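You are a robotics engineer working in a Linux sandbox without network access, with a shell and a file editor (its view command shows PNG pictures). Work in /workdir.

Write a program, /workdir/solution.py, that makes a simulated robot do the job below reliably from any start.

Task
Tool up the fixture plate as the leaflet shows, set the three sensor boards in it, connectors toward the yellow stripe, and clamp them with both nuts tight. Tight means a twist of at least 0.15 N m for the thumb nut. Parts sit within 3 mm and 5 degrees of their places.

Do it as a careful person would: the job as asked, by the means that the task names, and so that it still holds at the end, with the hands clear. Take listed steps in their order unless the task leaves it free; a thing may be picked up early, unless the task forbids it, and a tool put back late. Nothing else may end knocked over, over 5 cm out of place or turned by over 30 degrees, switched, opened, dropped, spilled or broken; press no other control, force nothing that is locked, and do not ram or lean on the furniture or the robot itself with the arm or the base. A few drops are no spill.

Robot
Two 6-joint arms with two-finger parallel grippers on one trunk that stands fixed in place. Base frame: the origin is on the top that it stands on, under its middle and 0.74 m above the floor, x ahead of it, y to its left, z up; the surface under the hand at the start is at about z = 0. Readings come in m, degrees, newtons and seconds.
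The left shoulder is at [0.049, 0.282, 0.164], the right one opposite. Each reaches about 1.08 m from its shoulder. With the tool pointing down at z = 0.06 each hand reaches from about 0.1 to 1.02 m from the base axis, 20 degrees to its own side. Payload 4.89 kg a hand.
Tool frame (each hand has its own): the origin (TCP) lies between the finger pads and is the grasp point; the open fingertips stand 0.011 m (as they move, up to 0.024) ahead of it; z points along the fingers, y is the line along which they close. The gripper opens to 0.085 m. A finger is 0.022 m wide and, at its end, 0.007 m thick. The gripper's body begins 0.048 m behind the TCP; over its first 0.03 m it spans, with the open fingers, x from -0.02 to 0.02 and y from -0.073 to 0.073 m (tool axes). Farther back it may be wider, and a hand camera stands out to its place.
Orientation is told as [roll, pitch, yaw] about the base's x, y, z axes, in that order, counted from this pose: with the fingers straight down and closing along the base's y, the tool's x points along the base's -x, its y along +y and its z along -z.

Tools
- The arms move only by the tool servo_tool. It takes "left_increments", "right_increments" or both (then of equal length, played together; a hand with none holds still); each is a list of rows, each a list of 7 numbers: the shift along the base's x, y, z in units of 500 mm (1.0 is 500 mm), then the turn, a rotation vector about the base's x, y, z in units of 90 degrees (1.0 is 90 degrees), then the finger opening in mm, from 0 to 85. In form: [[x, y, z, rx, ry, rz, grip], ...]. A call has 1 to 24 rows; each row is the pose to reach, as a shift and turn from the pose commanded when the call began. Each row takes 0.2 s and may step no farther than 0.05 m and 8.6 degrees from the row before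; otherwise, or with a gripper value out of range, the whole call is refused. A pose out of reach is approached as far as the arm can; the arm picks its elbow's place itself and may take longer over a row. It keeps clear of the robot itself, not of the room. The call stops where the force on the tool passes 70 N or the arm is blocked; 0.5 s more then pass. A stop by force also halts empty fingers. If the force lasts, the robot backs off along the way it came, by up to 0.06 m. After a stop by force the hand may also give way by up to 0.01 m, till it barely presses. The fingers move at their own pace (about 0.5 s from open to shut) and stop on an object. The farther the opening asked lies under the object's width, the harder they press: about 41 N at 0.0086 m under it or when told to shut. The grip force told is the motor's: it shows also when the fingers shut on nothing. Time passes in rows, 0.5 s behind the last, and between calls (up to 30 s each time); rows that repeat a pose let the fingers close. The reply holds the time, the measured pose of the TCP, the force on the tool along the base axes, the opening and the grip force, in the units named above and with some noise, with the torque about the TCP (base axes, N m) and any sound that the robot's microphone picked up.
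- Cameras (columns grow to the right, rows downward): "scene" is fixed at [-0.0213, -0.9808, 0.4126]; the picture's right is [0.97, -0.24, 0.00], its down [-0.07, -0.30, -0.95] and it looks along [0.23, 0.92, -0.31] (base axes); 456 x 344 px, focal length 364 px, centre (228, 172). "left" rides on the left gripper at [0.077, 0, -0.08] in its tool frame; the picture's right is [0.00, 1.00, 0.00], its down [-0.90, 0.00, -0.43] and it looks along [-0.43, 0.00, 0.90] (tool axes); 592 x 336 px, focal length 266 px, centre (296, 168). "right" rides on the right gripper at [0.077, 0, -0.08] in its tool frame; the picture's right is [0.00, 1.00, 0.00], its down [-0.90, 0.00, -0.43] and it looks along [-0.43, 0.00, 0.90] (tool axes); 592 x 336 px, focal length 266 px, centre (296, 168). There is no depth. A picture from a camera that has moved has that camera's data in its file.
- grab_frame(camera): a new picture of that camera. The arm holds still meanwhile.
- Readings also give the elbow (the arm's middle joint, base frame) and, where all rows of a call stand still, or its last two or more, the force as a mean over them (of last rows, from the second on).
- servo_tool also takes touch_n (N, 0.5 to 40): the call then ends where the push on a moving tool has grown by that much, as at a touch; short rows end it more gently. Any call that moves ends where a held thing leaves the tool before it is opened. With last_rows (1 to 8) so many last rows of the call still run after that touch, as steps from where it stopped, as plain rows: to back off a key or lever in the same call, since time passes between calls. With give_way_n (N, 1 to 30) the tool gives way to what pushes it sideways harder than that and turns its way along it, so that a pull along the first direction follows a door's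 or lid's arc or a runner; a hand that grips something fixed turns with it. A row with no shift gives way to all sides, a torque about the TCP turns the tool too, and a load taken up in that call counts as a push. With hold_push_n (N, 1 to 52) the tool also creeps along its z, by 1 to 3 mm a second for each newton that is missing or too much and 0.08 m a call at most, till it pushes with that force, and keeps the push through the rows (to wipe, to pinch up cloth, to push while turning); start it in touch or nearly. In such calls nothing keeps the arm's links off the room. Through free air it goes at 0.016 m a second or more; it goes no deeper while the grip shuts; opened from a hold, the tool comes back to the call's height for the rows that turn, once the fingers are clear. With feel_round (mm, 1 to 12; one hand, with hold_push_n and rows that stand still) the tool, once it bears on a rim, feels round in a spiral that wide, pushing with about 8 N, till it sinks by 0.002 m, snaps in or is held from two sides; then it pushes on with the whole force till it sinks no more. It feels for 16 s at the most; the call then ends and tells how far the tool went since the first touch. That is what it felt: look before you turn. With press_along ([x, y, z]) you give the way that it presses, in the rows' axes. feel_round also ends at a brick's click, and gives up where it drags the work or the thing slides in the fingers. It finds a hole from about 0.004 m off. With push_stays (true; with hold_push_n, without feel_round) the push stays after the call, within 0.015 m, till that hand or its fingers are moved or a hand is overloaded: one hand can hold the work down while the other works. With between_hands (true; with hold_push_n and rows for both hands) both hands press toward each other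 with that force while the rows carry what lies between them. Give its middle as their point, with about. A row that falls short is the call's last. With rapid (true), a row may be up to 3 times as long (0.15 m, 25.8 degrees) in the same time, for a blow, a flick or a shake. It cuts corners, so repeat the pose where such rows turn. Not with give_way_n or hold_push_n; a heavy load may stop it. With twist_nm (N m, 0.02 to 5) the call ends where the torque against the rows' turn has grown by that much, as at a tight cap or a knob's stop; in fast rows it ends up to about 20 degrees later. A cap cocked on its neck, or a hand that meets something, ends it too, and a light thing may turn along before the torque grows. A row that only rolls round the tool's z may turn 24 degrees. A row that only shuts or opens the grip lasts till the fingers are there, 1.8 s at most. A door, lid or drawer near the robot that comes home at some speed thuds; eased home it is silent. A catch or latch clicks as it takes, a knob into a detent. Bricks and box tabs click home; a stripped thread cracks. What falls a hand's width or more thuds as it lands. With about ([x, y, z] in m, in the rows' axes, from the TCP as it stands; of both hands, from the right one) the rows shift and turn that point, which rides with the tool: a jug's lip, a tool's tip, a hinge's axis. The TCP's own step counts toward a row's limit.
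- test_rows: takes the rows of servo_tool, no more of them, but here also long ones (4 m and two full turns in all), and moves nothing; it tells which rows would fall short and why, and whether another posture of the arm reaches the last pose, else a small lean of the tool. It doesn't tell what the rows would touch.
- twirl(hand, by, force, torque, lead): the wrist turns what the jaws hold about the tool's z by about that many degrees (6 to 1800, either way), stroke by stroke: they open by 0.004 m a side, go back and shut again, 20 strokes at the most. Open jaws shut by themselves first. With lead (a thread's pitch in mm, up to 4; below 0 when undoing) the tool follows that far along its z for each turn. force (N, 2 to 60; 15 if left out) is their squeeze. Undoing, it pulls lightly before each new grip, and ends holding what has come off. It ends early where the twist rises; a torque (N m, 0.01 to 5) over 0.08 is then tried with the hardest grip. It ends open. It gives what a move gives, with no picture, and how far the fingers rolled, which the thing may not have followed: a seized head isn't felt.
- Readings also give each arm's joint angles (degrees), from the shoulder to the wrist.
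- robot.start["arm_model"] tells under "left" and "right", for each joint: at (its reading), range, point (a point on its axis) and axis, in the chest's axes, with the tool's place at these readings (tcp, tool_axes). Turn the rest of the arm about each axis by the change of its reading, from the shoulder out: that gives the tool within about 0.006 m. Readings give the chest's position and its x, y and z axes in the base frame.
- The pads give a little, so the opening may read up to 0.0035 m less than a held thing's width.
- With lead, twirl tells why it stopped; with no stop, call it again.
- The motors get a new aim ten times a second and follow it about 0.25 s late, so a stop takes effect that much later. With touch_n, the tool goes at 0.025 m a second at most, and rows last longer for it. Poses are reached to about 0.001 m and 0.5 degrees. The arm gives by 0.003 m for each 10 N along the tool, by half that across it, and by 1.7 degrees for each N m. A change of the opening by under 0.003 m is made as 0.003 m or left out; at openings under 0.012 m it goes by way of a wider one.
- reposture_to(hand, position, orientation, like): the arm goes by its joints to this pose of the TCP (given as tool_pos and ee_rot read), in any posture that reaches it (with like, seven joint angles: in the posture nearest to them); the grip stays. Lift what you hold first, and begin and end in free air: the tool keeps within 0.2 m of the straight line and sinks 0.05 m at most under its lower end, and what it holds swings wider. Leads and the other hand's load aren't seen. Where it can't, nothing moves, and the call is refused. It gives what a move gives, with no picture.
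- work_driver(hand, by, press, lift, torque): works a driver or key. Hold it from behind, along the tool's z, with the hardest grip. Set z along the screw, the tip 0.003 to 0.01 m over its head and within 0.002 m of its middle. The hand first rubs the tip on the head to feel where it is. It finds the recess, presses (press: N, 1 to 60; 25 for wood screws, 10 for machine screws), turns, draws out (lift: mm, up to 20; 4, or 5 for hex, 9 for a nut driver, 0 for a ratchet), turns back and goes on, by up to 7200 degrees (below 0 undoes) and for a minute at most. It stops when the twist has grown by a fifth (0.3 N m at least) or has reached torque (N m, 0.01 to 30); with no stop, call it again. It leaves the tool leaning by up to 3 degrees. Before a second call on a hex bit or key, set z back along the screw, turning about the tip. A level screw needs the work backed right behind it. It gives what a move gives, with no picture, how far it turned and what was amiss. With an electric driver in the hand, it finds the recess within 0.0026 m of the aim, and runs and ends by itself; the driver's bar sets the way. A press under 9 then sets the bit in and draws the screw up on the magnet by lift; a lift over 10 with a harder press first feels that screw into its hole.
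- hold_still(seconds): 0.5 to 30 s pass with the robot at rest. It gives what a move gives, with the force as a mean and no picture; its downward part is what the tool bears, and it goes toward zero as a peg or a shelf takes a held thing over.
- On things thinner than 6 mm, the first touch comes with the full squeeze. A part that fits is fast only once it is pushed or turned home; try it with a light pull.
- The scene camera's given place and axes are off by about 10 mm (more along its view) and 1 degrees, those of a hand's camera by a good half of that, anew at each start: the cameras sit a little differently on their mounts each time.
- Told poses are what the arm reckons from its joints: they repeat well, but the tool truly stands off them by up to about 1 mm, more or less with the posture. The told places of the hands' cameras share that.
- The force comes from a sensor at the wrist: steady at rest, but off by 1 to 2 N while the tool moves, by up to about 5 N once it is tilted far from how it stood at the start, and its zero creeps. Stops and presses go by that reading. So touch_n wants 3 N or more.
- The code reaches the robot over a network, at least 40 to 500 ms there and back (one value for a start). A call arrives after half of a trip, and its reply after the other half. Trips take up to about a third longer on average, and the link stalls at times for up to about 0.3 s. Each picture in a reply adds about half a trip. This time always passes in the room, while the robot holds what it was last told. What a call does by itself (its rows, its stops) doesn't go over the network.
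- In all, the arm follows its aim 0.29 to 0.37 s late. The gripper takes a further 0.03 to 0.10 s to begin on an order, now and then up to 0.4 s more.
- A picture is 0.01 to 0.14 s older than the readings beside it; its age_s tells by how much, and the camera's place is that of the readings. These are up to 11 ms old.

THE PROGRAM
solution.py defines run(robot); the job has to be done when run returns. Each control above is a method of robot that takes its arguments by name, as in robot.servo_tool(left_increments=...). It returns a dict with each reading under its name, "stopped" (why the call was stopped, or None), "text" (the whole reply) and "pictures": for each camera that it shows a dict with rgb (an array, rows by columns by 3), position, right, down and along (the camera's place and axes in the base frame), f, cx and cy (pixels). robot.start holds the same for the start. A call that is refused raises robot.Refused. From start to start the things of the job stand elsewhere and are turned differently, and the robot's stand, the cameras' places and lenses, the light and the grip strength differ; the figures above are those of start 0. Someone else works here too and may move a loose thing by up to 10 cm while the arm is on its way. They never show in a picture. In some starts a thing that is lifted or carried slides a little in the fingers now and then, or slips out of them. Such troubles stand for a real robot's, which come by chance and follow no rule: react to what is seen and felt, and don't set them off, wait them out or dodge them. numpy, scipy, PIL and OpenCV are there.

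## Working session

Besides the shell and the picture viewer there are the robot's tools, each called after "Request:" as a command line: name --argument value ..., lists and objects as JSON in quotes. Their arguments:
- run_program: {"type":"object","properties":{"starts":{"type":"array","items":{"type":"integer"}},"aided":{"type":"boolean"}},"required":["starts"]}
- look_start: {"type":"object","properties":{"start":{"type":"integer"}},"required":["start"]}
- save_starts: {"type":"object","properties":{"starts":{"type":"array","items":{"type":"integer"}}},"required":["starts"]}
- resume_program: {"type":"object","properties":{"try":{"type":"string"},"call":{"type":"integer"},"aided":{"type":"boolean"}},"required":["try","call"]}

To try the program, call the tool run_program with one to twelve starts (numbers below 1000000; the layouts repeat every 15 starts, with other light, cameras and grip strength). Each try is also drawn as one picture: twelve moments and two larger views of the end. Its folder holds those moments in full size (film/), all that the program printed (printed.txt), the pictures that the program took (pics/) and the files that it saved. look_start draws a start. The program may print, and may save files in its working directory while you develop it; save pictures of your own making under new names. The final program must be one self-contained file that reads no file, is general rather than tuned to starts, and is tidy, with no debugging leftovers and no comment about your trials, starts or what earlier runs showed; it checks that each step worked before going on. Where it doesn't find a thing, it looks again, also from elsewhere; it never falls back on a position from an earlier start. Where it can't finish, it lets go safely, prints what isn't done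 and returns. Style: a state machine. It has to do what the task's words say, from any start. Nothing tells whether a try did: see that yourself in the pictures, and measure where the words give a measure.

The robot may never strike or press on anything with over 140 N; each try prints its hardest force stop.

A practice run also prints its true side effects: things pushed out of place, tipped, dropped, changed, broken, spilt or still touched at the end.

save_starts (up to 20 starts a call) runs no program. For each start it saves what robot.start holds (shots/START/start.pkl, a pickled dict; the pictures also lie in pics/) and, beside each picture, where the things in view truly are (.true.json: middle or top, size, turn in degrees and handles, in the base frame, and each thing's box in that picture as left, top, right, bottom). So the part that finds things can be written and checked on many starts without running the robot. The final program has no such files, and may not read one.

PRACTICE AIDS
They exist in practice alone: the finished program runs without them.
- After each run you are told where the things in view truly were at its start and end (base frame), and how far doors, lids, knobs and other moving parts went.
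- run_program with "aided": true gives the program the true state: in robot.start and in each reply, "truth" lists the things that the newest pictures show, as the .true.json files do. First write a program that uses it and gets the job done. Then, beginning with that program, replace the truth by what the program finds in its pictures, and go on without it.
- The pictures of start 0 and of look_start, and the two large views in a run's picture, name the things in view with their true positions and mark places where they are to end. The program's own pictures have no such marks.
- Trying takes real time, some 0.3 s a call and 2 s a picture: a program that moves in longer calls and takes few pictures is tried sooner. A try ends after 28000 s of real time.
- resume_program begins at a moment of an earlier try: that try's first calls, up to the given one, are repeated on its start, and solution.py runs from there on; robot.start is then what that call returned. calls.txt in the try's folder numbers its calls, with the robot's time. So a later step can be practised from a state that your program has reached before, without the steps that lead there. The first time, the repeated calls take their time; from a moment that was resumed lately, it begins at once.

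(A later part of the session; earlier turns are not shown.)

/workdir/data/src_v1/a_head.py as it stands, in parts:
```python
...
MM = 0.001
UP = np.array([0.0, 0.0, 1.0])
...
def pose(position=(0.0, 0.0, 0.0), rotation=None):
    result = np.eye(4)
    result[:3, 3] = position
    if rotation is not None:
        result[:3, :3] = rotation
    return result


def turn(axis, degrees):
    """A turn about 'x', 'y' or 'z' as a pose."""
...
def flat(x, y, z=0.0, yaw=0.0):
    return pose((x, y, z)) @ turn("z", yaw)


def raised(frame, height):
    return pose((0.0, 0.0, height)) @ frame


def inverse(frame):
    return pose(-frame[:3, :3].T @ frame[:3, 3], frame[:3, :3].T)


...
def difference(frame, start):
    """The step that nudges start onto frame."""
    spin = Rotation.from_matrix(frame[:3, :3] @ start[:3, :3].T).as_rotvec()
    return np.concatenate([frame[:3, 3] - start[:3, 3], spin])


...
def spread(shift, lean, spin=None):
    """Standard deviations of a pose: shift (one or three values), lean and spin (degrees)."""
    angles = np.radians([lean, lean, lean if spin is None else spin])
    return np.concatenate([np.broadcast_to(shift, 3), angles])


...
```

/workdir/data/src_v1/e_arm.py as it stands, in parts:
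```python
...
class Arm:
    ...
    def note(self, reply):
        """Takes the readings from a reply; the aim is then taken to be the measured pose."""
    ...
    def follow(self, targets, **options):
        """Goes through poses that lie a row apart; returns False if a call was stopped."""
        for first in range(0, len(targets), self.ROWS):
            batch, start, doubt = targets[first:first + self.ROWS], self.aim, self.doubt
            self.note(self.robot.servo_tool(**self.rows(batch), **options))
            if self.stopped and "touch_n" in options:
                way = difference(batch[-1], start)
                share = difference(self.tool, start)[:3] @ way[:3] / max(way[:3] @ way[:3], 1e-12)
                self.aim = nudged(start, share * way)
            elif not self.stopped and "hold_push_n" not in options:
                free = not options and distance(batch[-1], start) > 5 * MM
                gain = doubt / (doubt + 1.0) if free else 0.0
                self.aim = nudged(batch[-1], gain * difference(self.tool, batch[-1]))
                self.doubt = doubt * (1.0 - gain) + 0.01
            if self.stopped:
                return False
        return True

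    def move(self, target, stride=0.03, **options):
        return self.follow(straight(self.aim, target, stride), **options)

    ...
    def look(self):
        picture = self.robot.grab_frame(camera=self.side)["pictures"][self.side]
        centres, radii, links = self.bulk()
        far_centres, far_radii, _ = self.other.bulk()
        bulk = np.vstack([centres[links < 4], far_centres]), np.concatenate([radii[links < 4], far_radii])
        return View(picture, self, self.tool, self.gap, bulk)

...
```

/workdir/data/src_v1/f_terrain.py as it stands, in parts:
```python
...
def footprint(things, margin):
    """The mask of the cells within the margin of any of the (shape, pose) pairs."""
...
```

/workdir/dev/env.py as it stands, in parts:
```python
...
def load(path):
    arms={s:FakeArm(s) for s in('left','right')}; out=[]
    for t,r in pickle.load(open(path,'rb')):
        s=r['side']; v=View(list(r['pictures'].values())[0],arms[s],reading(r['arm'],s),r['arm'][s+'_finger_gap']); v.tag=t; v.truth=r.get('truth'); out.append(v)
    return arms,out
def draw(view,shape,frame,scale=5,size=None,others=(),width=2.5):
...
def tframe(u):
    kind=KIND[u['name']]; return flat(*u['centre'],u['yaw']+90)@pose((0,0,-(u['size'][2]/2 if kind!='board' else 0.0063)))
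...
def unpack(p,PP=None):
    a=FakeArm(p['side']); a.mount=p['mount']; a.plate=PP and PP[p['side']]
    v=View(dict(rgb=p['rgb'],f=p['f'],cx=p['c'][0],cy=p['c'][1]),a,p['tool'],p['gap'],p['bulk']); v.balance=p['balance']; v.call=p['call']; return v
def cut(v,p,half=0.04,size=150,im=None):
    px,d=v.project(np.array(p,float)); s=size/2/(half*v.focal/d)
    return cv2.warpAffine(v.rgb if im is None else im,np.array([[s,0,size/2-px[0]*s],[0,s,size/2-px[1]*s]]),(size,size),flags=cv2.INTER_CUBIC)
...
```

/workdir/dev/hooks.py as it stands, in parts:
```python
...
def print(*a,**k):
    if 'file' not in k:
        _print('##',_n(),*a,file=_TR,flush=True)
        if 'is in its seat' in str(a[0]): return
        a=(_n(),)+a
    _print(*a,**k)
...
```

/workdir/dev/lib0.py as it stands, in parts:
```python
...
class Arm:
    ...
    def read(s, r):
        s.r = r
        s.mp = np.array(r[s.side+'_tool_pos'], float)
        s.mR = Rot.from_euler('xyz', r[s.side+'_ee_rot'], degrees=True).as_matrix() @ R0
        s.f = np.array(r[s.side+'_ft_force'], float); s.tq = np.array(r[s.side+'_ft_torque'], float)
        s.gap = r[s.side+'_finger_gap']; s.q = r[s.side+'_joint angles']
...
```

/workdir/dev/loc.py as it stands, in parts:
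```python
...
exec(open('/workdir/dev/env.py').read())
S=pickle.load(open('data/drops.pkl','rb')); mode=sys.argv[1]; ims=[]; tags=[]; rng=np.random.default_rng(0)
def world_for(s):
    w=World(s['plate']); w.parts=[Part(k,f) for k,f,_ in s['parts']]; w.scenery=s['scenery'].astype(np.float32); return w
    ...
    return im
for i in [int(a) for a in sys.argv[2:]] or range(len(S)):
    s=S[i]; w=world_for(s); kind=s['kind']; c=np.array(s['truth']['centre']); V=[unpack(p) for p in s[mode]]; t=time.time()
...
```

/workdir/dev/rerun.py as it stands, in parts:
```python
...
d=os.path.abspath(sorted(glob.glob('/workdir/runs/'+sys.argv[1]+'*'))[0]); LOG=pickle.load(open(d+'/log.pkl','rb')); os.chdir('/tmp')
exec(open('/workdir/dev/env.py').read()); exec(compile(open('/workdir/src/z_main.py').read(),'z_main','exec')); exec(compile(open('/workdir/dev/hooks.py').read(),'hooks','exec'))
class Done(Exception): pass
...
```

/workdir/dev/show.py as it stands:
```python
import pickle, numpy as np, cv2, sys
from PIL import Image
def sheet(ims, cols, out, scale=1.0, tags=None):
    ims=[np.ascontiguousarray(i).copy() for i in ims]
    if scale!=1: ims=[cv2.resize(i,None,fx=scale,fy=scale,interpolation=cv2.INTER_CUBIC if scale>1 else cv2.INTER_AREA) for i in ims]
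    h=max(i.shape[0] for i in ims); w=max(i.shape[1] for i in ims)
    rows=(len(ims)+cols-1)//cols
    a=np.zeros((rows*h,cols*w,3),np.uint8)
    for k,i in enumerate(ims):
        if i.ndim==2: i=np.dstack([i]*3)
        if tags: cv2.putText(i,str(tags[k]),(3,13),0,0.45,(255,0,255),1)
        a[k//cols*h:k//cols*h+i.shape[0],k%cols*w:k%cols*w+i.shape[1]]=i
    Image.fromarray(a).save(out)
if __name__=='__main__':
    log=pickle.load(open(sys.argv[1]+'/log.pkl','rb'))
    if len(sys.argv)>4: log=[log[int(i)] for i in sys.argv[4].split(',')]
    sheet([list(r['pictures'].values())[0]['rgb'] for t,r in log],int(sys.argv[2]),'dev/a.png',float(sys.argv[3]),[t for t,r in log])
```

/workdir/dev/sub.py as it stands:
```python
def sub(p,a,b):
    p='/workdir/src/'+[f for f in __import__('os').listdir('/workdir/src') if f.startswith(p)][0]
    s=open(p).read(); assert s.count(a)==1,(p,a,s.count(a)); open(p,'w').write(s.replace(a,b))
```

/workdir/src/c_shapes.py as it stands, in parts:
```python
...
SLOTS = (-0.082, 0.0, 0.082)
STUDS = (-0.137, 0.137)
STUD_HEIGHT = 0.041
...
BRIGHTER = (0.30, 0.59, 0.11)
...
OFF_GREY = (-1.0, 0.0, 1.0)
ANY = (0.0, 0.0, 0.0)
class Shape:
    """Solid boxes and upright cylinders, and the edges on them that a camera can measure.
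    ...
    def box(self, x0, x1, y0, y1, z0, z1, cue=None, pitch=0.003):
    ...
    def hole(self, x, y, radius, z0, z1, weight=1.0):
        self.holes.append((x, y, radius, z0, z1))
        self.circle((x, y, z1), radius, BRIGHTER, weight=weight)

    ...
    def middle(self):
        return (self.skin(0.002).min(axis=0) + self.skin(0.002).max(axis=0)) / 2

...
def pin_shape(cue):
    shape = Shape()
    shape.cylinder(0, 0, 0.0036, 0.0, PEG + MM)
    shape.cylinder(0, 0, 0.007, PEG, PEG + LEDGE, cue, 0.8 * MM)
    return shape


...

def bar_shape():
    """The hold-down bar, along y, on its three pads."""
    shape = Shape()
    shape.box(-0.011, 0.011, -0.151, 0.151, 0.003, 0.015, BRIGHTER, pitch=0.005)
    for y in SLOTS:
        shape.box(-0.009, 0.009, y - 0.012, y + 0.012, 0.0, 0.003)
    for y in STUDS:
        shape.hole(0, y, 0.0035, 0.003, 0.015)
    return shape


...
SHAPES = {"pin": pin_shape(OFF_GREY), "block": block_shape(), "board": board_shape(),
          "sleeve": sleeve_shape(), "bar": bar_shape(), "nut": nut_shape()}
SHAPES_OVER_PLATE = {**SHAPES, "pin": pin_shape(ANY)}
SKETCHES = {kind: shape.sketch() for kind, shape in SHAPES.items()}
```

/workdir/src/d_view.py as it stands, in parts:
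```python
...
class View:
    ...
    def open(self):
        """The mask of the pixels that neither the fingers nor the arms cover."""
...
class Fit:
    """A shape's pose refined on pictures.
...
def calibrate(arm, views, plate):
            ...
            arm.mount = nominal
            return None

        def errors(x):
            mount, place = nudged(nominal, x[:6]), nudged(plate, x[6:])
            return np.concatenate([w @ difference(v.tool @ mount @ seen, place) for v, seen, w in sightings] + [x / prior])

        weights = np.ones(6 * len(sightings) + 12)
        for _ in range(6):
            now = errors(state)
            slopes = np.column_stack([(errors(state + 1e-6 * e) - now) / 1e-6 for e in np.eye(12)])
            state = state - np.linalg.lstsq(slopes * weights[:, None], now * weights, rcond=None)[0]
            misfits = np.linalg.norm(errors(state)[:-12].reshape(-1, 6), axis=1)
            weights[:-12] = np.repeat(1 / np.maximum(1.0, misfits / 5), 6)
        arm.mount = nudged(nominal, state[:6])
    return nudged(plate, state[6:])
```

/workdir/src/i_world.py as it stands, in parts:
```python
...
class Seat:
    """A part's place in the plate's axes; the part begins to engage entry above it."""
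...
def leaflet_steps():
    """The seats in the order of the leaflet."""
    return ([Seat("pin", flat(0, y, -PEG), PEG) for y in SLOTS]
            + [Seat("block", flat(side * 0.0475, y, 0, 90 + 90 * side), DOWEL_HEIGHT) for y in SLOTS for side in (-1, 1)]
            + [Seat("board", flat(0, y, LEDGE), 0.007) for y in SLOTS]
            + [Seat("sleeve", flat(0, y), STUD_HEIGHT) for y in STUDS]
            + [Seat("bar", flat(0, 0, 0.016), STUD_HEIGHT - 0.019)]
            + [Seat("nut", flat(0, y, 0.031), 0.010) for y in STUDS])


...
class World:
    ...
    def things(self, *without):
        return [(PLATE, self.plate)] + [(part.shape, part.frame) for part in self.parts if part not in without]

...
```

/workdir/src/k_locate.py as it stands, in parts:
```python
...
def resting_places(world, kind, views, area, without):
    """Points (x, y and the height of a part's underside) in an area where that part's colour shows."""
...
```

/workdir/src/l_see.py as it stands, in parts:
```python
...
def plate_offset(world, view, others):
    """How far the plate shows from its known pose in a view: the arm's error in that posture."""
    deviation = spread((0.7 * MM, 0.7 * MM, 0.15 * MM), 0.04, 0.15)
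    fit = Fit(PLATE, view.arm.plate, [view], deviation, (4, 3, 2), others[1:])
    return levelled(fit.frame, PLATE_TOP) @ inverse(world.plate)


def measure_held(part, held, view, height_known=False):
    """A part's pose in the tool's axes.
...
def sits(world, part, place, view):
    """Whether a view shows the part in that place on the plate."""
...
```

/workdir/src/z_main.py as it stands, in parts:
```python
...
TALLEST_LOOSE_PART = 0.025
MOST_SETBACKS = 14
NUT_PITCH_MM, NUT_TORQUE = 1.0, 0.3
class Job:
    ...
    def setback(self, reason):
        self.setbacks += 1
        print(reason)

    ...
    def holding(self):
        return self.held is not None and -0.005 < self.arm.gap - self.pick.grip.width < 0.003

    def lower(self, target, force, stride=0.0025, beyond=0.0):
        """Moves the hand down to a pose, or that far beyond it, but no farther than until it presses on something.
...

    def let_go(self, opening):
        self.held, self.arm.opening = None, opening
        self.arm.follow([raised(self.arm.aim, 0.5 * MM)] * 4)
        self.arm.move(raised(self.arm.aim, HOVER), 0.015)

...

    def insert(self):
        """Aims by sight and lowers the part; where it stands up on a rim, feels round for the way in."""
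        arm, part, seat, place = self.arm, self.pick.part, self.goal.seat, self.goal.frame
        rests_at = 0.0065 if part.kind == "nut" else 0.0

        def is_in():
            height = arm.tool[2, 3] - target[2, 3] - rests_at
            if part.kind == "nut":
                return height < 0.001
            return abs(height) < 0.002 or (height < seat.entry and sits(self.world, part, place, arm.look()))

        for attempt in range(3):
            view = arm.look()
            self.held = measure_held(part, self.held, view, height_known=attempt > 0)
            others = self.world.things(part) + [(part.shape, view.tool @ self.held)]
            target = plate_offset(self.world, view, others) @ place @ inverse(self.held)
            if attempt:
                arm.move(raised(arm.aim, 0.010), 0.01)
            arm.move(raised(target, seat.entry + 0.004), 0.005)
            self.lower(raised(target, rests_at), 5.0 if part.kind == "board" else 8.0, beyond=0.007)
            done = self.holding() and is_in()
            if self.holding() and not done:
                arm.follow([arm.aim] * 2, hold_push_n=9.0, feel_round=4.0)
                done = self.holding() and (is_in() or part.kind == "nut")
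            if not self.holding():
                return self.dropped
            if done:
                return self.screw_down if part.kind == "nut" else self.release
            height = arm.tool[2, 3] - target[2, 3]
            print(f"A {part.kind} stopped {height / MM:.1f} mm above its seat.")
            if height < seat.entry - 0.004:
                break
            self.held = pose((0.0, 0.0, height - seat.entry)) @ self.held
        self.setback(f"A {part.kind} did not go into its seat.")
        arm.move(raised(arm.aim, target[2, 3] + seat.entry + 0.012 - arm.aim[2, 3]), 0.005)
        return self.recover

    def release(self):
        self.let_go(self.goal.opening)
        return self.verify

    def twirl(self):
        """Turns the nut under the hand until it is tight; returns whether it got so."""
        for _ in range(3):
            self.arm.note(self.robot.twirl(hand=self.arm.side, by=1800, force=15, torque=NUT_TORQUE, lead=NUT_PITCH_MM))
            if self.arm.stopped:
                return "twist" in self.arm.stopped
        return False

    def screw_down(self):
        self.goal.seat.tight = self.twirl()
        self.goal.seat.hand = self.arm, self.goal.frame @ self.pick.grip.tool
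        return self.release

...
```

View /workdir/dev/a.png

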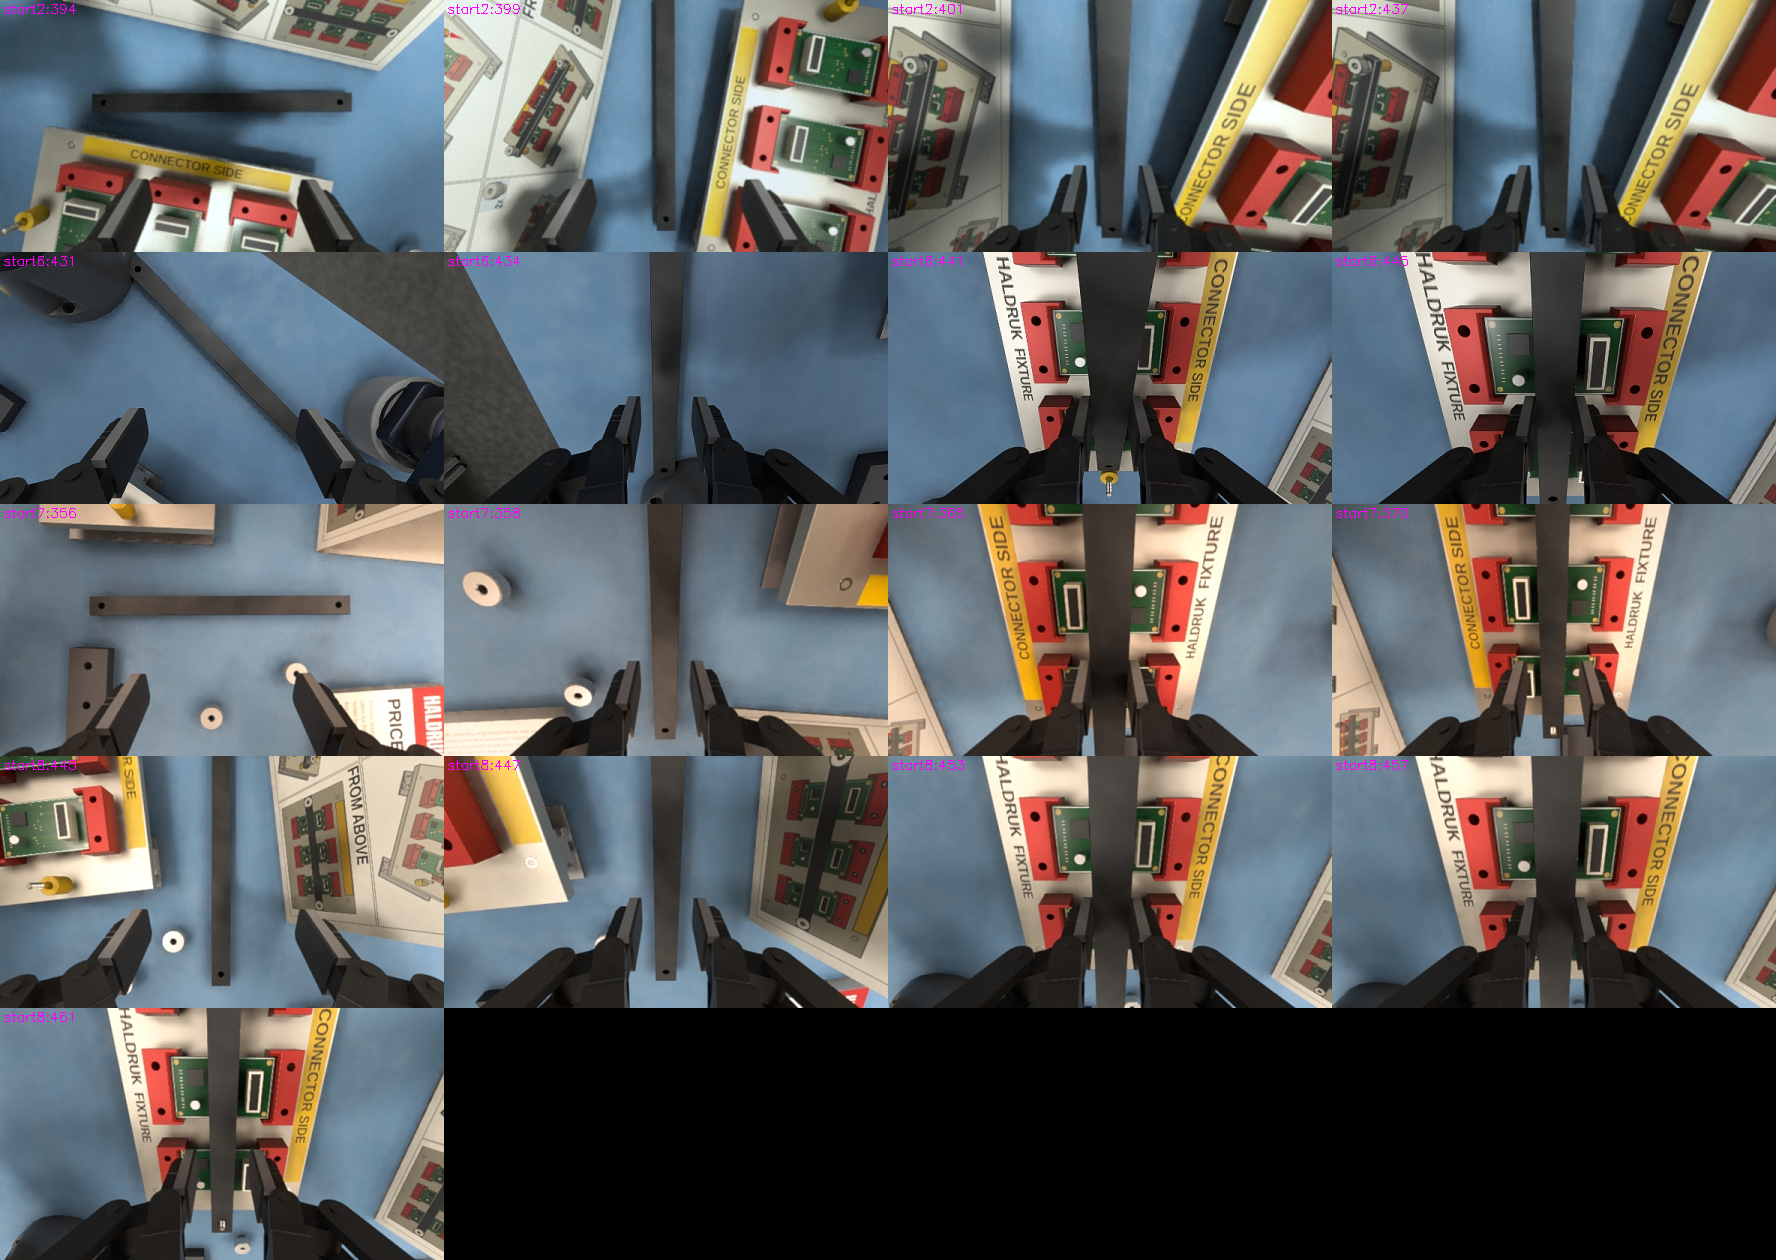

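```bash
cd /workdir && cat > dev/a.py <<'E'
exec(open('/workdir/dev/env.py').read())
B=pickle.load(open('data/bars.pkl','rb'))
def bar(cue):
    shape = Shape()
    shape.box(-0.011, 0.011, -0.151, 0.151, 0.003, 0.015, cue, pitch=0.005)
    for y in SLOTS: shape.box(-0.009, 0.009, y - 0.012, y + 0.012, 0.0, 0.003)
    for y in STUDS: shape.hole(0, y, 0.0035, 0.003, 0.015)
    return shape
SH={'bright':bar(BRIGHTER),'hue':bar(OFF_GREY),'any':bar(ANY),'blue':bar((-0.5,0.3,1.0))}
ims=[]
for n,p,PP,tr in B:
    v=unpack(p,PP); u=[t for t in tr if 'bar' in t['name']]
    if not u: continue
    T=tframe(u[0]); s=''
    for k,sh in SH.items():
        f=Fit(sh,T,[v],spread((0.004,0.004,0.1*MM),0.05,6.0),(4,3,2,1.5)); d=difference(f.frame,T); d[:3]=T[:3,:3].T@d[:3]
        s+=' %s %.2f [%.1f %.1f %.2f]'%(k,f.support,d[0]*1000,d[1]*1000,np.degrees(d[5]))
    print(n[4:],p['call'],'z%.0f t%d'%(T[2,3]*1000,u[0]['tilt']),s)
    if p['call'] in(401,399,461,370): ims.append(draw(v,SH['any'],f.frame,2,(300,330)))
sheet(ims,4,'dev/a.png',0.7)
E
python3 dev/a.py
```

```text
start2 394 z1 t0  bright 0.67 [-0.4 0.3 0.18] hue 0.81 [-0.4 0.3 0.17] any 0.79 [-0.4 0.3 0.17] blue 0.76 [-0.4 0.2 0.20]
start2 399 z1 t0  bright 0.55 [0.1 -0.1 0.13] hue 0.92 [0.0 -0.1 0.09] any 0.88 [0.0 -0.1 0.09] blue 0.63 [0.2 -0.2 0.09]
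start2 401 z1 t0  bright 0.53 [-0.0 -1.0 -0.04] hue 0.86 [-0.1 -1.0 -0.04] any 0.82 [-0.2 -1.0 -0.05] blue 0.59 [0.0 -1.0 -0.03]
start2 437 z1 t0  bright 0.53 [-0.1 -0.9 -0.04] hue 0.86 [-0.2 -0.8 -0.07] any 0.82 [-0.2 -0.7 -0.09] blue 0.59 [-0.0 -1.0 -0.07]
start6 431 z1 t0  bright 0.81 [-0.2 -0.1 -0.54] hue 0.79 [-0.1 -0.2 -0.60] any 0.78 [-0.0 -0.2 -0.61] blue 0.89 [-0.2 -0.1 -0.53]
start6 434 z1 t0  bright 0.82 [0.1 -0.4 -0.60] hue 0.89 [0.1 -0.4 -0.60] any 0.90 [0.1 -0.4 -0.62] blue 0.87 [0.1 -0.4 -0.60]
start6 441 z109 t25  bright 0.20 [0.3 -0.3 1.47] hue 0.06 [-0.3 -0.0 0.97] any 0.50 [-0.1 -0.4 3.19] blue 0.20 [0.3 -1.8 1.75]
start6 445 z66 t5  bright 0.29 [0.5 -10.1 0.43] hue 0.31 [0.3 -1.0 0.33] any 0.62 [0.3 -8.7 0.44] blue 0.27 [0.5 -10.0 0.43]
start7 356 z1 t0  bright 0.95 [0.0 -0.3 0.73] hue 0.95 [0.1 -0.3 0.72] any 0.96 [0.0 -0.4 0.73] blue 0.95 [0.1 -0.3 0.72]
start7 358 z1 t0  bright 0.83 [-0.1 0.3 0.73] hue 0.93 [-0.1 0.3 0.73] any 0.91 [-0.1 0.3 0.72] blue 0.95 [-0.0 0.2 0.77]
start7 365 z92 t0  bright 0.63 [-0.3 0.8 0.31] hue 0.30 [-0.4 2.4 0.65] any 0.80 [-0.4 1.0 0.31] blue 0.62 [-0.3 0.7 0.32]
start7 370 z58 t0  bright 0.45 [-0.7 -0.1 0.31] hue 0.46 [-0.9 -0.0 0.35] any 0.80 [-0.8 -0.1 0.30] blue 0.42 [-0.7 -0.0 0.31]
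start8 445 z1 t0  bright 0.79 [1.3 -0.2 0.55] hue 0.95 [1.3 -0.2 0.50] any 0.91 [1.3 -0.2 0.54] blue 0.89 [1.3 -0.2 0.54]
start8 447 z1 t0  bright 0.94 [1.0 -0.2 0.48] hue 0.96 [1.0 -0.2 0.48] any 0.96 [1.0 -0.2 0.48] blue 0.96 [1.0 -0.2 0.49]
start8 453 z92 t0  bright 0.61 [0.2 -0.3 -0.05] hue 0.28 [0.1 -3.4 -0.10] any 0.77 [0.2 1.2 -0.08] blue 0.60 [0.3 0.5 -0.02]
start8 457 z77 t0  bright 0.56 [0.6 1.7 0.56] hue 0.43 [0.5 -3.2 0.46] any 0.85 [0.6 2.0 0.53] blue 0.56 [0.6 1.5 0.56]
start8 461 z58 t0  bright 0.48 [1.1 0.3 0.15] hue 0.45 [0.9 0.1 0.05] any 0.83 [1.1 0.3 0.13] blue 0.47 [1.1 0.2 0.15]
```

View /workdir/dev/a.png

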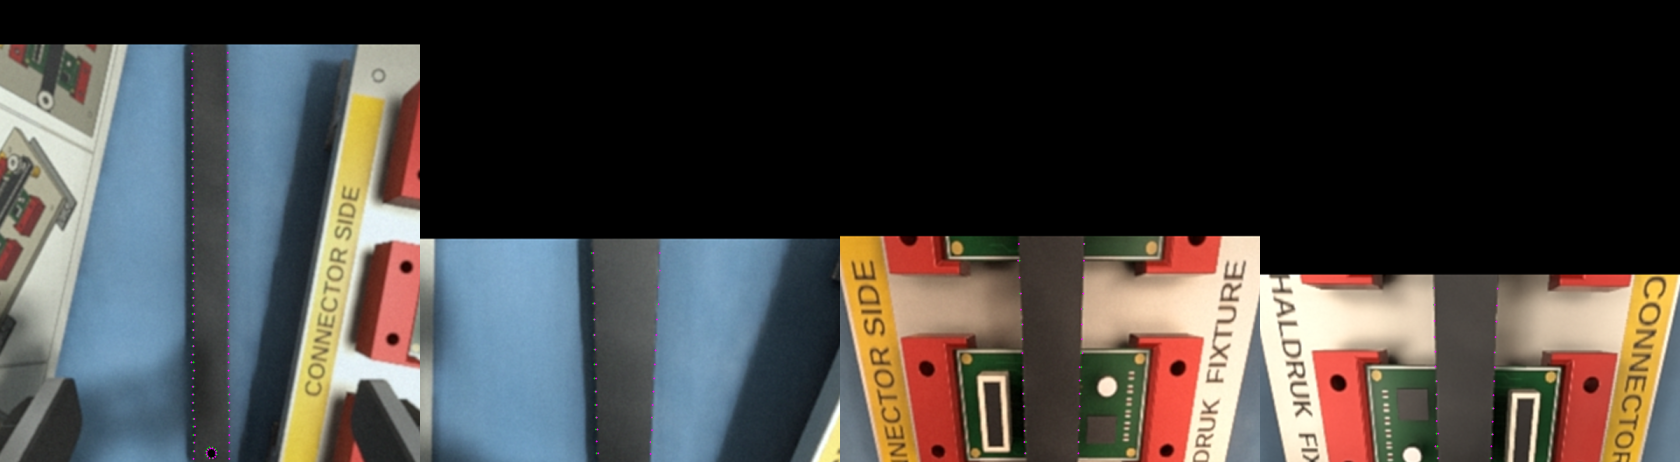

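```bash
cd /workdir && cat > /tmp/e.py <<'E'
exec(open('/workdir/dev/sub.py').read())
sub('c_','def bar_shape():','def bar_shape(cue):')
sub('c_','0.003, 0.015, BRIGHTER, pitch=0.005)','0.003, 0.015, cue, pitch=0.005)')
sub('c_','"bar": bar_shape(), ','"bar": bar_shape(OFF_GREY), ')
sub('c_','{**SHAPES, "pin": pin_shape(ANY)}','{**SHAPES, "pin": pin_shape(ANY), "bar": bar_shape(ANY)}')
sub('i_','Seat("sleeve", flat(0, y), STUD_HEIGHT)','Seat("sleeve", flat(0, y), 0.039)')
sub('i_','flat(0, 0, 0.016), STUD_HEIGHT - 0.019)','flat(0, 0, 0.016), 0.020)')
sub('i_','flat(0, y, 0.031), 0.010)','flat(0, y, 0.031), 0.007)')
sub('e_','''                self.doubt = doubt * (1.0 - gain) + 0.01
''','''                self.doubt = doubt * (1.0 - gain) + 0.01
            elif not self.stopped:
                self.doubt = 20.0
''')
s=open('/workdir/src/z_main.py').read()
a=s.index('    def insert(self):'); b=s.index('    def release(self):')
s=s[:a]+'''    def insert(self):
        """Aims by sight and lowers the part; where it stands up on a rim, feels round for the way in."""
        arm, part, seat = self.arm, self.pick.part, self.goal.seat
        is_in, on_rim = self.thread_takes if part.kind == "nut" else self.is_home, False
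        for _ in range(INSERTIONS):
            view = arm.look()
            self.held = measure_held(part, self.held, view, height_known=on_rim)
            others = self.world.things(part) + [(part.shape, view.tool @ self.held)]
            target = plate_offset(self.world, view, others) @ self.goal.frame @ inverse(self.held)
            arm.move(raised(target, seat.entry + 0.005), 0.005)
            self.lower(raised(target, seat.entry * (part.kind == "nut")), 5.0 if part.kind == "board" else 8.0, beyond=0.007)
            done = self.holding() and is_in(target)
            if self.holding() and not done:
                arm.follow([arm.aim] * 2, hold_push_n=9.0, feel_round=4.0)
                done = self.holding() and is_in(target)
            if not self.holding():
                return self.dropped
            if done:
                return self.screw_down if part.kind == "nut" else self.release
            short = arm.tool[2, 3] - target[2, 3] - seat.entry
            print(f"A {part.kind} stopped {(short + seat.entry) / MM:.1f} mm above its seat.")
            on_rim = short > -0.003
            arm.move(raised(arm.aim, 0.014 - min(short, 0.0)), 0.004)
            self.held = pose((0.0, 0.0, short * on_rim)) @ self.held
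        self.setback(f"A {part.kind} did not go into its seat.")
        return self.recover

'''+s[b:]
a=s.index('    def twirl(self):'); b=s.index('    def screw_down(self):')
tw=s[a:b]; s=s[:a]+s[b:]
s=s.replace('''    def let_go(self, opening):''','''    def is_home(self, target):
        """Whether the held part has gone all the way into its seat, where the hand would be at target."""
        height = self.arm.tool[2, 3] - target[2, 3]
        return -0.004 < height < 0.002 or (height < self.goal.seat.entry and sits(self.world, self.pick.part, self.goal.frame, self.arm.look()))

    def thread_takes(self, _target):
        """Turns the nut on its stud by a third of a turn; returns whether it then holds against a light pull.

        If so, the hand lets go to turn back. If not, it turns back with the nut and sets it on the stud again.
        """
        arm = self.arm
        arm.move(raised(arm.aim, 0.004), 0.002)
        arm.move(raised(arm.aim, -0.012), 0.002, touch_n=6.0)
        start, height = arm.aim, arm.tool[2, 3]
        turned = start @ turn("z", 120)
        arm.follow([raised(start, -0.15 * MM * k) @ turn("z", 15 * k) for k in range(1, 9)])
        arm.follow([raised(turned, 0.003)] * 4, touch_n=None)
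        taken = self.holding() and arm.tool[2, 3] < height + 0.0012 and arm.force[2] < -3.0
        return taken

'''+tw+'''    def let_go(self, opening):''')
open('/workdir/src/z_main.py','w').write(s)
E
python3 /tmp/e.py; grep -n "stopped in row" runs/023_start7/trace.txt | head -3; python3 - <<'E'
import pickle
log=pickle.load(open('/workdir/runs/023_start7/log.pkl','rb'))
import numpy as np
for i,(n,kw,r) in enumerate(log):
    if n=='twirl':
        for j in range(i-2,i+3):
            n,kw,r=log[j]
            if 'right_tool_pos' in r: print(j,n,{k:v for k,v in kw.items() if 'incre' not in k},[ (s,r[s+'_tool_pos'],r[s+'_joint angles'][-1],r[s+'_finger_gap']) for s in('left','right') if r[s+'_tool_pos'][0]>0],r['stopped'],r['time_s'],{k:v for k,v in r.items() if not k.startswith(('left','right','chest')) and k not in('text','truth','pictures','stopped','time_s')})
E
```

```text
12:96     lower [-0.1 -0.1 0.3|-0.1 0.0 -0.2] [0.1 0.1 1.5] stopped in row 9 (left hand): 
13:96 insert  gap 13.9 F [0.1 0.1 1.5] stopped in row 9 (left hand): the force on the tool changed by as much as was asked; the commanded pose now lies on the row's line, as far along as the tool got
26:113     lower [0.0 -0.0 -0.1|-0.4 -0.0 0.2] [0.5 0.5 1. ] stopped in row 9 (left hand): 
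381 servo_tool {} [('right', [0.3056, -0.1773, 0.1197], 21.7, 0.0259)] None 1063.8 {}
382 servo_tool {'touch_n': 8.0} [('right', [0.3053, -0.1768, 0.1122], 21.7, 0.0257)] stopped in row 5 (right hand): the force on the tool changed by as much as was asked; the commanded pose now lies on the row's line, as far along as the tool got 1065.9 {'stopped in row 5 (right hand)': "the force on the tool changed by as much as was asked; the commanded pose now lies on the row's line, as far along as the tool got"}
383 twirl {'hand': 'right', 'by': 1800, 'force': 15, 'torque': 0.3, 'lead': 1.0} [('right', [0.3054, -0.1763, 0.1093], 152.2, 0.0384)] None 1128.0 {'fingers rolled': 1030.0, 'strokes': 7}
384 twirl {'hand': 'right', 'by': 1800, 'force': 15, 'torque': 0.3, 'lead': 1.0} [('right', [0.3051, -0.1768, 0.1056], 152.8, 0.0384)] None 1188.9 {'fingers rolled': 900.0, 'strokes': 6}
385 twirl {'hand': 'right', 'by': 1800, 'force': 15, 'torque': 0.3, 'lead': 1.0} [('right', [0.3052, -0.1766, 0.1047], -17.1, 0.0379)] the twist at the wrist rose to the torque asked for 1223.5 {'fingers rolled': 229.0, 'strokes': 4}
382 servo_tool {'touch_n': 8.0} [('right', [0.3053, -0.1768, 0.1122], 21.7, 0.0257)] stopped in row 5 (right hand): the force on the tool changed by as much as was asked; the commanded pose now lies on the row's line, as far along as the tool got 1065.9 {'stopped in row 5 (right hand)': "the force on the tool changed by as much as was asked; the commanded pose now lies on the row's line, as far along as the tool got"}
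383 twirl {'hand': 'right', 'by': 1800, 'force': 15, 'torque': 0.3, 'lead': 1.0} [('right', [0.3054, -0.1763, 0.1093], 152.2, 0.0384)] None 1128.0 {'fingers rolled': 1030.0, 'strokes': 7}
384 twirl {'hand': 'right', 'by': 1800, 'force': 15, 'torque': 0.3, 'lead': 1.0} [('right', [0.3051, -0.1768, 0.1056], 152.8, 0.0384)] None 1188.9 {'fingers rolled': 900.0, 'strokes': 6}
385 twirl {'hand': 'right', 'by': 1800, 'force': 15, 'torque': 0.3, 'lead': 1.0} [('right', [0.3052, -0.1766, 0.1047], -17.1, 0.0379)] the twist at the wrist rose to the torque asked for 1223.5 {'fingers rolled': 229.0, 'strokes': 4}
386 servo_tool {} [('right', [0.3052, -0.1766, 0.1046], -17.1, 0.0353)] None 1225.5 {}
383 twirl {'hand': 'right', 'by': 1800, 'force': 15, 'torque': 0.3, 'lead': 1.0} [('right', [0.3054, -0.1763, 0.1093], 152.2, 0.0384)] None 1128.0 {'fingers rolled': 1030.0, 'strokes': 7}
384 twirl {'hand': 'right', 'by': 1800, 'force': 15, 'torque': 0.3, 'lead': 1.0} [('right', [0.3051, -0.1768, 0.1056], 152.8, 0.0384)] None 1188.9 {'fingers rolled': 900.0, 'strokes': 6}
385 twirl {'hand': 'right', 'by': 1800, 'force': 15, 'torque': 0.3, 'lead': 1.0} [('right', [0.3052, -0.1766, 0.1047], -17.1, 0.0379)] the twist at the wrist rose to the torque asked for 1223.5 {'fingers rolled': 229.0, 'strokes': 4}
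386 servo_tool {} [('right', [0.3052, -0.1766, 0.1046], -17.1, 0.0353)] None 1225.5 {}
387 servo_tool {} [('right', [0.3055, -0.1766, 0.1556], -17.1, 0.0353)] None 1227.5 {}
398 servo_tool {} [('right', [0.3056, 0.0983, 0.1207], -23.7, 0.0259)] None 1251.8 {}
399 servo_tool {'touch_n': 8.0} [('right', [0.3053, 0.0976, 0.1126], -23.8, 0.0259)] stopped in row 6 (right hand): the force on the tool changed by as much as was asked; the commanded pose now lies on the row's line, as far along as the tool got 1254.2 {'stopped in row 6 (right hand)': "the force on the tool changed by as much as was asked; the commanded pose now lies on the row's line, as far along as the tool got"}
400 twirl {'hand': 'right', 'by': 1800, 'force': 15, 'torque': 0.3, 'lead': 1.0} [('right', [0.305, 0.0971, 0.1096], 155.9, 0.0389)] None 1316.7 {'fingers rolled': 1080.0, 'strokes': 7}
401 twirl {'hand': 'right', 'by': 1800, 'force': 15, 'torque': 0.3, 'lead': 1.0} [('right', [0.3054, 0.097, 0.1065], 155.7, 0.0389)] None 1377.1 {'fingers rolled': 900.0, 'strokes': 6}
402 twirl {'hand': 'right', 'by': 1800, 'force': 15, 'torque': 0.3, 'lead': 1.0} [('right', [0.3053, 0.0972, 0.1059], 14.8, 0.0391)] the twist at the wrist rose to the torque asked for 1410.2 {'fingers rolled': 203.0, 'strokes': 4}
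399 servo_tool {'touch_n': 8.0} [('right', [0.3053, 0.0976, 0.1126], -23.8, 0.0259)] stopped in row 6 (right hand): the force on the tool changed by as much as was asked; the commanded pose now lies on the row's line, as far along as the tool got 1254.2 {'stopped in row 6 (right hand)': "the force on the tool changed by as much as was asked; the commanded pose now lies on the row's line, as far along as the tool got"}
400 twirl {'hand': 'right', 'by': 1800, 'force': 15, 'torque': 0.3, 'lead': 1.0} [('right', [0.305, 0.0971, 0.1096], 155.9, 0.0389)] None 1316.7 {'fingers rolled': 1080.0, 'strokes': 7}
401 twirl {'hand': 'right', 'by': 1800, 'force': 15, 'torque': 0.3, 'lead': 1.0} [('right', [0.3054, 0.097, 0.1065], 155.7, 0.0389)] None 1377.1 {'fingers rolled': 900.0, 'strokes': 6}
402 twirl {'hand': 'right', 'by': 1800, 'force': 15, 'torque': 0.3, 'lead': 1.0} [('right', [0.3053, 0.0972, 0.1059], 14.8, 0.0391)] the twist at the wrist rose to the torque asked for 1410.2 {'fingers rolled': 203.0, 'strokes': 4}
403 servo_tool {} [('right', [0.3052, 0.0971, 0.1069], 14.8, 0.0353)] None 1412.2 {}
400 twirl {'hand': 'right', 'by': 1800, 'force': 15, 'torque': 0.3, 'lead': 1.0} [('right', [0.305, 0.0971, 0.1096], 155.9, 0.0389)] None 1316.7 {'fingers rolled': 1080.0, 'strokes': 7}
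401 twirl {'hand': 'right', 'by': 1800, 'force': 15, 'torque': 0.3, 'lead': 1.0} [('right', [0.3054, 0.097, 0.1065], 155.7, 0.0389)] None 1377.1 {'fingers rolled': 900.0, 'strokes': 6}
402 twirl {'hand': 'right', 'by': 1800, 'force': 15, 'torque': 0.3, 'lead': 1.0} [('right', [0.3053, 0.0972, 0.1059], 14.8, 0.0391)] the twist at the wrist rose to the torque asked for 1410.2 {'fingers rolled': 203.0, 'strokes': 4}
403 servo_tool {} [('right', [0.3052, 0.0971, 0.1069], 14.8, 0.0353)] None 1412.2 {}
404 servo_tool {} [('right', [0.3052, 0.0971, 0.1568], 14.8, 0.0353)] None 1414.2 {}
408 servo_tool {} [('right', [0.3058, -0.1771, 0.1561], 21.6, 0.0355)] None 1423.3 {}
409 servo_tool {'touch_n': 7.0} [('right', [0.3058, -0.1773, 0.106], 21.6, 0.0355)] None 1427.1 {}
410 twirl {'hand': 'right', 'by': 1800, 'force': 15, 'torque': 0.3, 'lead': 1.0} [('right', [0.3058, -0.177, 0.1063], 21.5, 0.0384)] the twist at the wrist rose to the torque asked for 1439.2 {'fingers rolled': 1.0, 'strokes': 2}
411 servo_tool {} [('right', [0.3058, -0.177, 0.1063], 21.5, 0.0353)] None 1441.2 {}
412 servo_tool {} [('right', [0.3055, -0.1771, 0.1567], 21.5, 0.0353)] None 1443.2 {}
413 servo_tool {} [('right', [0.3046, 0.0971, 0.156], -24.2, 0.0353)] None 1447.2 {}
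414 servo_tool {'touch_n': 7.0} [('right', [0.3048, 0.0975, 0.1057], -24.2, 0.0353)] None 1451.0 {}
415 twirl {'hand': 'right', 'by': 1800, 'force': 15, 'torque': 0.3, 'lead': 1.0} [('right', [0.3052, 0.0972, 0.1061], -12.7, 0.0391)] the twist at the wrist rose to the torque asked for 1463.6 {'fingers rolled': 1.0, 'strokes': 2}
416 servo_tool {} [('right', [0.3052, 0.0972, 0.106], -12.7, 0.0353)] None 1465.8 {}
417 servo_tool {} [('right', [0.3051, 0.0973, 0.156], -12.7, 0.0353)] None 1467.9 {}
```

```bash
cd /workdir && cat > /tmp/e.py <<'E'
exec(open('/workdir/dev/sub.py').read())
s=open('/workdir/src/z_main.py').read()
a=s.index('    def thread_takes('); b=s.index('    def twirl(self):')
s=s[:a]+'''    def thread_takes(self, _target):
        """Turns the nut a little way onto its stud; returns whether it then holds against a light pull."""
        arm = self.arm
        arm.move(raised(arm.aim, 0.005), 0.0025)
        arm.move(raised(arm.aim, -0.010), 0.002, touch_n=6.0)
        start, height, turned = arm.aim, arm.tool[2, 3], arm.aim @ turn("z", 112)
        arm.follow([raised(start, -0.15 * MM * k) @ turn("z", 14 * k) for k in range(1, 9)])
        arm.follow([raised(turned, 0.0035)] * 4)
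        taken = self.holding() and arm.tool[2, 3] < height + 0.0015
        arm.move(turned if taken else raised(start, 0.002))
        return taken

'''+s[b:]
s=s.replace('''        for _ in range(3):
            self.arm.note(self.robot.twirl''','''        for _ in range(6):
            self.arm.note(self.robot.twirl''')
s=s.replace('MOST_SETBACKS = 14','MOST_SETBACKS, INSERTIONS = 14, 4')
open('/workdir/src/z_main.py','w').write(s)
E
python3 /tmp/e.py; python3 - <<'E'
import pickle
s=pickle.load(open('/workdir/shots/0/start.pkl','rb')); print(s['arm_model']['left']['range'],s['arm_model']['right']['range'])
E
grep -h "sits" runs/023_start*/trace.txt runs/024*/trace.txt | grep False | cut -c1-100 | head -40; grep -h "^##" runs/023_start*/trace.txt | grep -v "is in its" | cut -d' ' -f3- | sort | uniq -c | sort -rn
```

```text
[[-170.0, 170.0], [-95.0, 112.0], [0.0, 0.0], [2.0, 164.0], [-66.0, 273.0], [-170.0, 170.0], [-175.0, 175.0]] [[-170.0, 170.0], [-95.0, 112.0], [0.0, 0.0], [2.0, 164.0], [-66.0, 273.0], [-170.0, 170.0], [-175.0, 175.0]]
131     sits False sup 0.92 n 22 [0.6 0.2 -7.4|-0.0 0.1 -0.0]
149     sits False sup 0.88 n 21 [0.8 0.0 -6.5|0.0 0.1 0.0]
128     sits False sup 0.90 n 10 [2.1 -0.3 8.3|0.0 0.3 0.0]
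135     sits False sup 0.82 n 19 [0.1 -0.3 -7.2|0.0 0.0 0.1]
153     sits False sup 0.90 n 77 [1.7 -1.2 9.3|0.1 0.7 -0.3]
170     sits False sup 0.68 n 67 [-1.2 1.5 9.4|-1.3 -0.4 1.4]
202     sits False sup 0.86 n 74 [2.1 -1.9 9.7|1.0 1.3 -0.7]
220     sits False sup 0.88 n 81 [-1.4 0.5 8.9|-0.9 -0.9 -0.1]
243     sits False sup 0.79 n 19 [-0.0 -0.7 -10.1|0.1 -0.1 0.1]
261     sits False sup 0.93 n 90 [4.2 0.4 4.7|0.6 -3.0 0.1]
286     sits False sup 0.64 n 58 [-0.2 -0.3 7.3|0.3 -0.5 -0.8]
339     sits False sup 0.17 n 5 [0.0 0.1 8.6|0.0 0.0 0.1]
384     sits False sup 0.13 n 4 [0.5 0.1 6.4|-0.0 0.0 0.0]
459     sits False sup 0.53 n 26 [-0.2 -0.2 18.4|-0.6 -0.4 0.2]
463     sits False sup 0.40 n 34 [0.7 0.6 -0.6|-0.0 0.2 0.3]
486     sits False sup 0.26 n 10 [-0.8 -0.5 -2.3|0.1 -0.1 0.2]
493     sits False sup 0.12 n 4 [0.3 0.9 7.1|-0.1 0.0 0.2]
493     sits False sup 0.18 n 8 [-0.6 0.0 -6.1|-0.0 -0.1 0.1]
100     sits False sup 0.62 n 21 [1.4 -0.6 11.6|0.1 0.3 -0.1]
106     sits False sup 0.47 n 13 [1.8 0.9 5.0|-0.0 0.3 -0.2]
118     sits False sup 0.96 n 11 [1.4 0.6 10.4|-0.0 0.2 -0.1]
139     sits False sup 0.83 n 20 [0.4 -0.1 -7.4|0.1 0.1 -0.2]
158     sits False sup 0.92 n 81 [1.4 -0.5 9.6|0.2 1.5 -0.4]
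175     sits False sup 0.49 n 54 [-3.0 0.9 5.4|0.1 -4.0 0.3]
208     sits False sup 0.78 n 71 [0.2 -2.3 9.3|0.6 -0.4 -0.5]
231     sits False sup 0.86 n 76 [-1.4 1.5 9.9|0.2 0.0 0.2]
282     sits False sup 0.87 n 20 [0.5 -0.5 -7.9|0.1 0.1 0.2]
313     sits False sup 0.94 n 90 [2.8 0.1 5.7|-0.1 -1.3 0.2]
330     sits False sup 0.66 n 65 [1.0 -1.8 5.8|-0.3 -1.5 0.1]
377     sits False sup 0.20 n 6 [0.5 0.1 9.3|-0.0 0.0 0.2]
414     sits False sup 0.14 n 4 [0.4 0.5 7.9|-0.0 -0.0 0.2]
445     sits False sup 0.43 n 24 [-0.3 0.0 6.4|5.0 -0.5 -0.1]
447     sits False sup 0.26 n 12 [-0.1 0.7 5.0|-2.2 0.3 2.1]
473     sits False sup 0.23 n 14 [-0.1 -0.0 0.5|-0.4 -0.2 -0.2]
475     sits False sup 0.25 n 15 [-0.2 -0.4 -1.1|-0.3 -0.5 0.1]
500     sits False sup 0.33 n 22 [-0.5 -0.2 -0.5|0.0 -0.2 -0.4]
521     sits False sup 0.26 n 11 [-0.2 0.6 -1.2|-0.0 0.0 -0.1]
528     sits False sup 0.13 n 4 [-0.3 0.7 5.1|-0.0 0.0 -0.1]
528     sits False sup 0.29 n 11 [-0.3 0.2 -3.5|0.0 -0.0 -0.2]
143     sits False sup 0.89 n 21 [0.2 -0.4 -7.6|0.1 0.0 -0.1]
     16 A nut does not show under the hand.
     15 A nut is not where it was.
     13 A nut was not gripped.
      8 A block is not where it was.
      8 A block does not show under the hand.
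      3 A nut is not in its seat.
      2 The left hand did not get to a sleeve.
      2 Not done: 1 x nut not set
      2 A bar does not show under the hand.
      2 A bar did not go into its seat.
      1 The right hand did not get to a sleeve.
      1 The job is done.
      1 Not done: 6 x block not set, 3 x board not set, 2 x sleeve not set, 1 x bar not set, 2 x nut not set
      1 Not done: 2 x nut not set
      1 Looking all over the table for a nut.
      1 A sleeve was not gripped.
      1 A sleeve is not where it was.
      1 A board stopped -3.2 mm above its seat.
      1 A board did not go into its seat.
      1 A block slipped out of the fingers.
      1 A bar stopped 7.6 mm above its seat.
      1 A bar stopped 17.9 mm above its seat.
      1 A bar is not where it was.
```

```bash
cd /workdir && cat > /tmp/e.py <<'E'
exec(open('/workdir/dev/sub.py').read())
sub('z_','''        arm.move(raised(arm.aim, 0.005), 0.0025)
        arm.move(raised(arm.aim, -0.010), 0.002, touch_n=6.0)''','''        arm.move(raised(arm.aim, 0.006), 0.003)
        arm.move(raised(arm.aim, -0.012), 0.002, touch_n=6.0)''')
E
python3 /tmp/e.py; cat > dev/a.py <<'E'
exec(open('/workdir/dev/loc.py').read().split('for i in [int')[0].replace("mode=sys.argv[1]","mode='close'"))
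for i in (7,23,16,2,22,14,15):
    s=S[i]; w=world_for(s); kind=s['kind']; c=np.array(s['truth']['centre']); V=[unpack(p) for p in s[mode]]
    area=footprint([(SHAPES['pin'],pose(c))],0.012); P=resting_places(w,kind,V,area,())
    d=np.linalg.norm(P+SHAPES[kind].middle[2]*UP-c,axis=1)
    print(i,kind,s['truth'],len(P),'nearest %.1f'%(d.min()*1000), len(V))
    for v in V: ims.append(cut(v,c,{'board':0.06,'bar':0.17}.get(kind,0.025),220)); tags.append(i)
sheet(ims,10,'dev/a.png',0.9,tags)
E
python3 dev/a.py
```

```text
7 board {'name': 'sensor board', 'centre': [0.282, -0.064, 0.067], 'size': [0.05, 0.08, 0.012], 'yaw': -97.0, 'tilt': 9, 'foot_top_z': [0.053, 0.08]} 1855 nearest 1.2 5
23 board {'name': 'sensor board', 'centre': [0.244, -0.039, 0.048], 'size': [0.05, 0.08, 0.012], 'yaw': -157.0, 'tilt': 0, 'foot_top_z': [0.042, 0.055]} 2001 nearest 1.0 5
16 bar {'name': 'hold-down bar', 'centre': [0.169, -0.136, 0.008], 'size': [0.302, 0.022, 0.015], 'yaw': 84.0, 'tilt': 180, 'foot_top_z': [0.0, 0.015]} 217 nearest 9.2 5
2 nut {'name': 'thumb nut', 'centre': [0.353, -0.097, 0.052], 'size': [0.026, 0.026, 0.02], 'yaw': -47.0, 'tilt': 180, 'foot_top_z': [0.042, 0.062]} 781 nearest 1.4 5
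22 nut {'name': 'thumb nut', 'centre': [0.297, -0.163, 0.052], 'size': [0.026, 0.026, 0.02], 'yaw': 117.0, 'tilt': 3, 'foot_top_z': [0.042, 0.063]} 906 nearest 1.4 5
14 nut {'name': 'thumb nut', 'centre': [0.28, -0.181, 0.055], 'size': [0.026, 0.026, 0.02], 'yaw': -20.0, 'tilt': 90, 'foot_top_z': [0.039, 0.071]} 1826 nearest 1.1 5
15 nut {'name': 'thumb nut', 'centre': [0.301, -0.095, 0.055], 'size': [0.026, 0.026, 0.02], 'yaw': -15.0, 'tilt': 90, 'foot_top_z': [0.039, 0.071]} 1616 nearest 1.5 5
```

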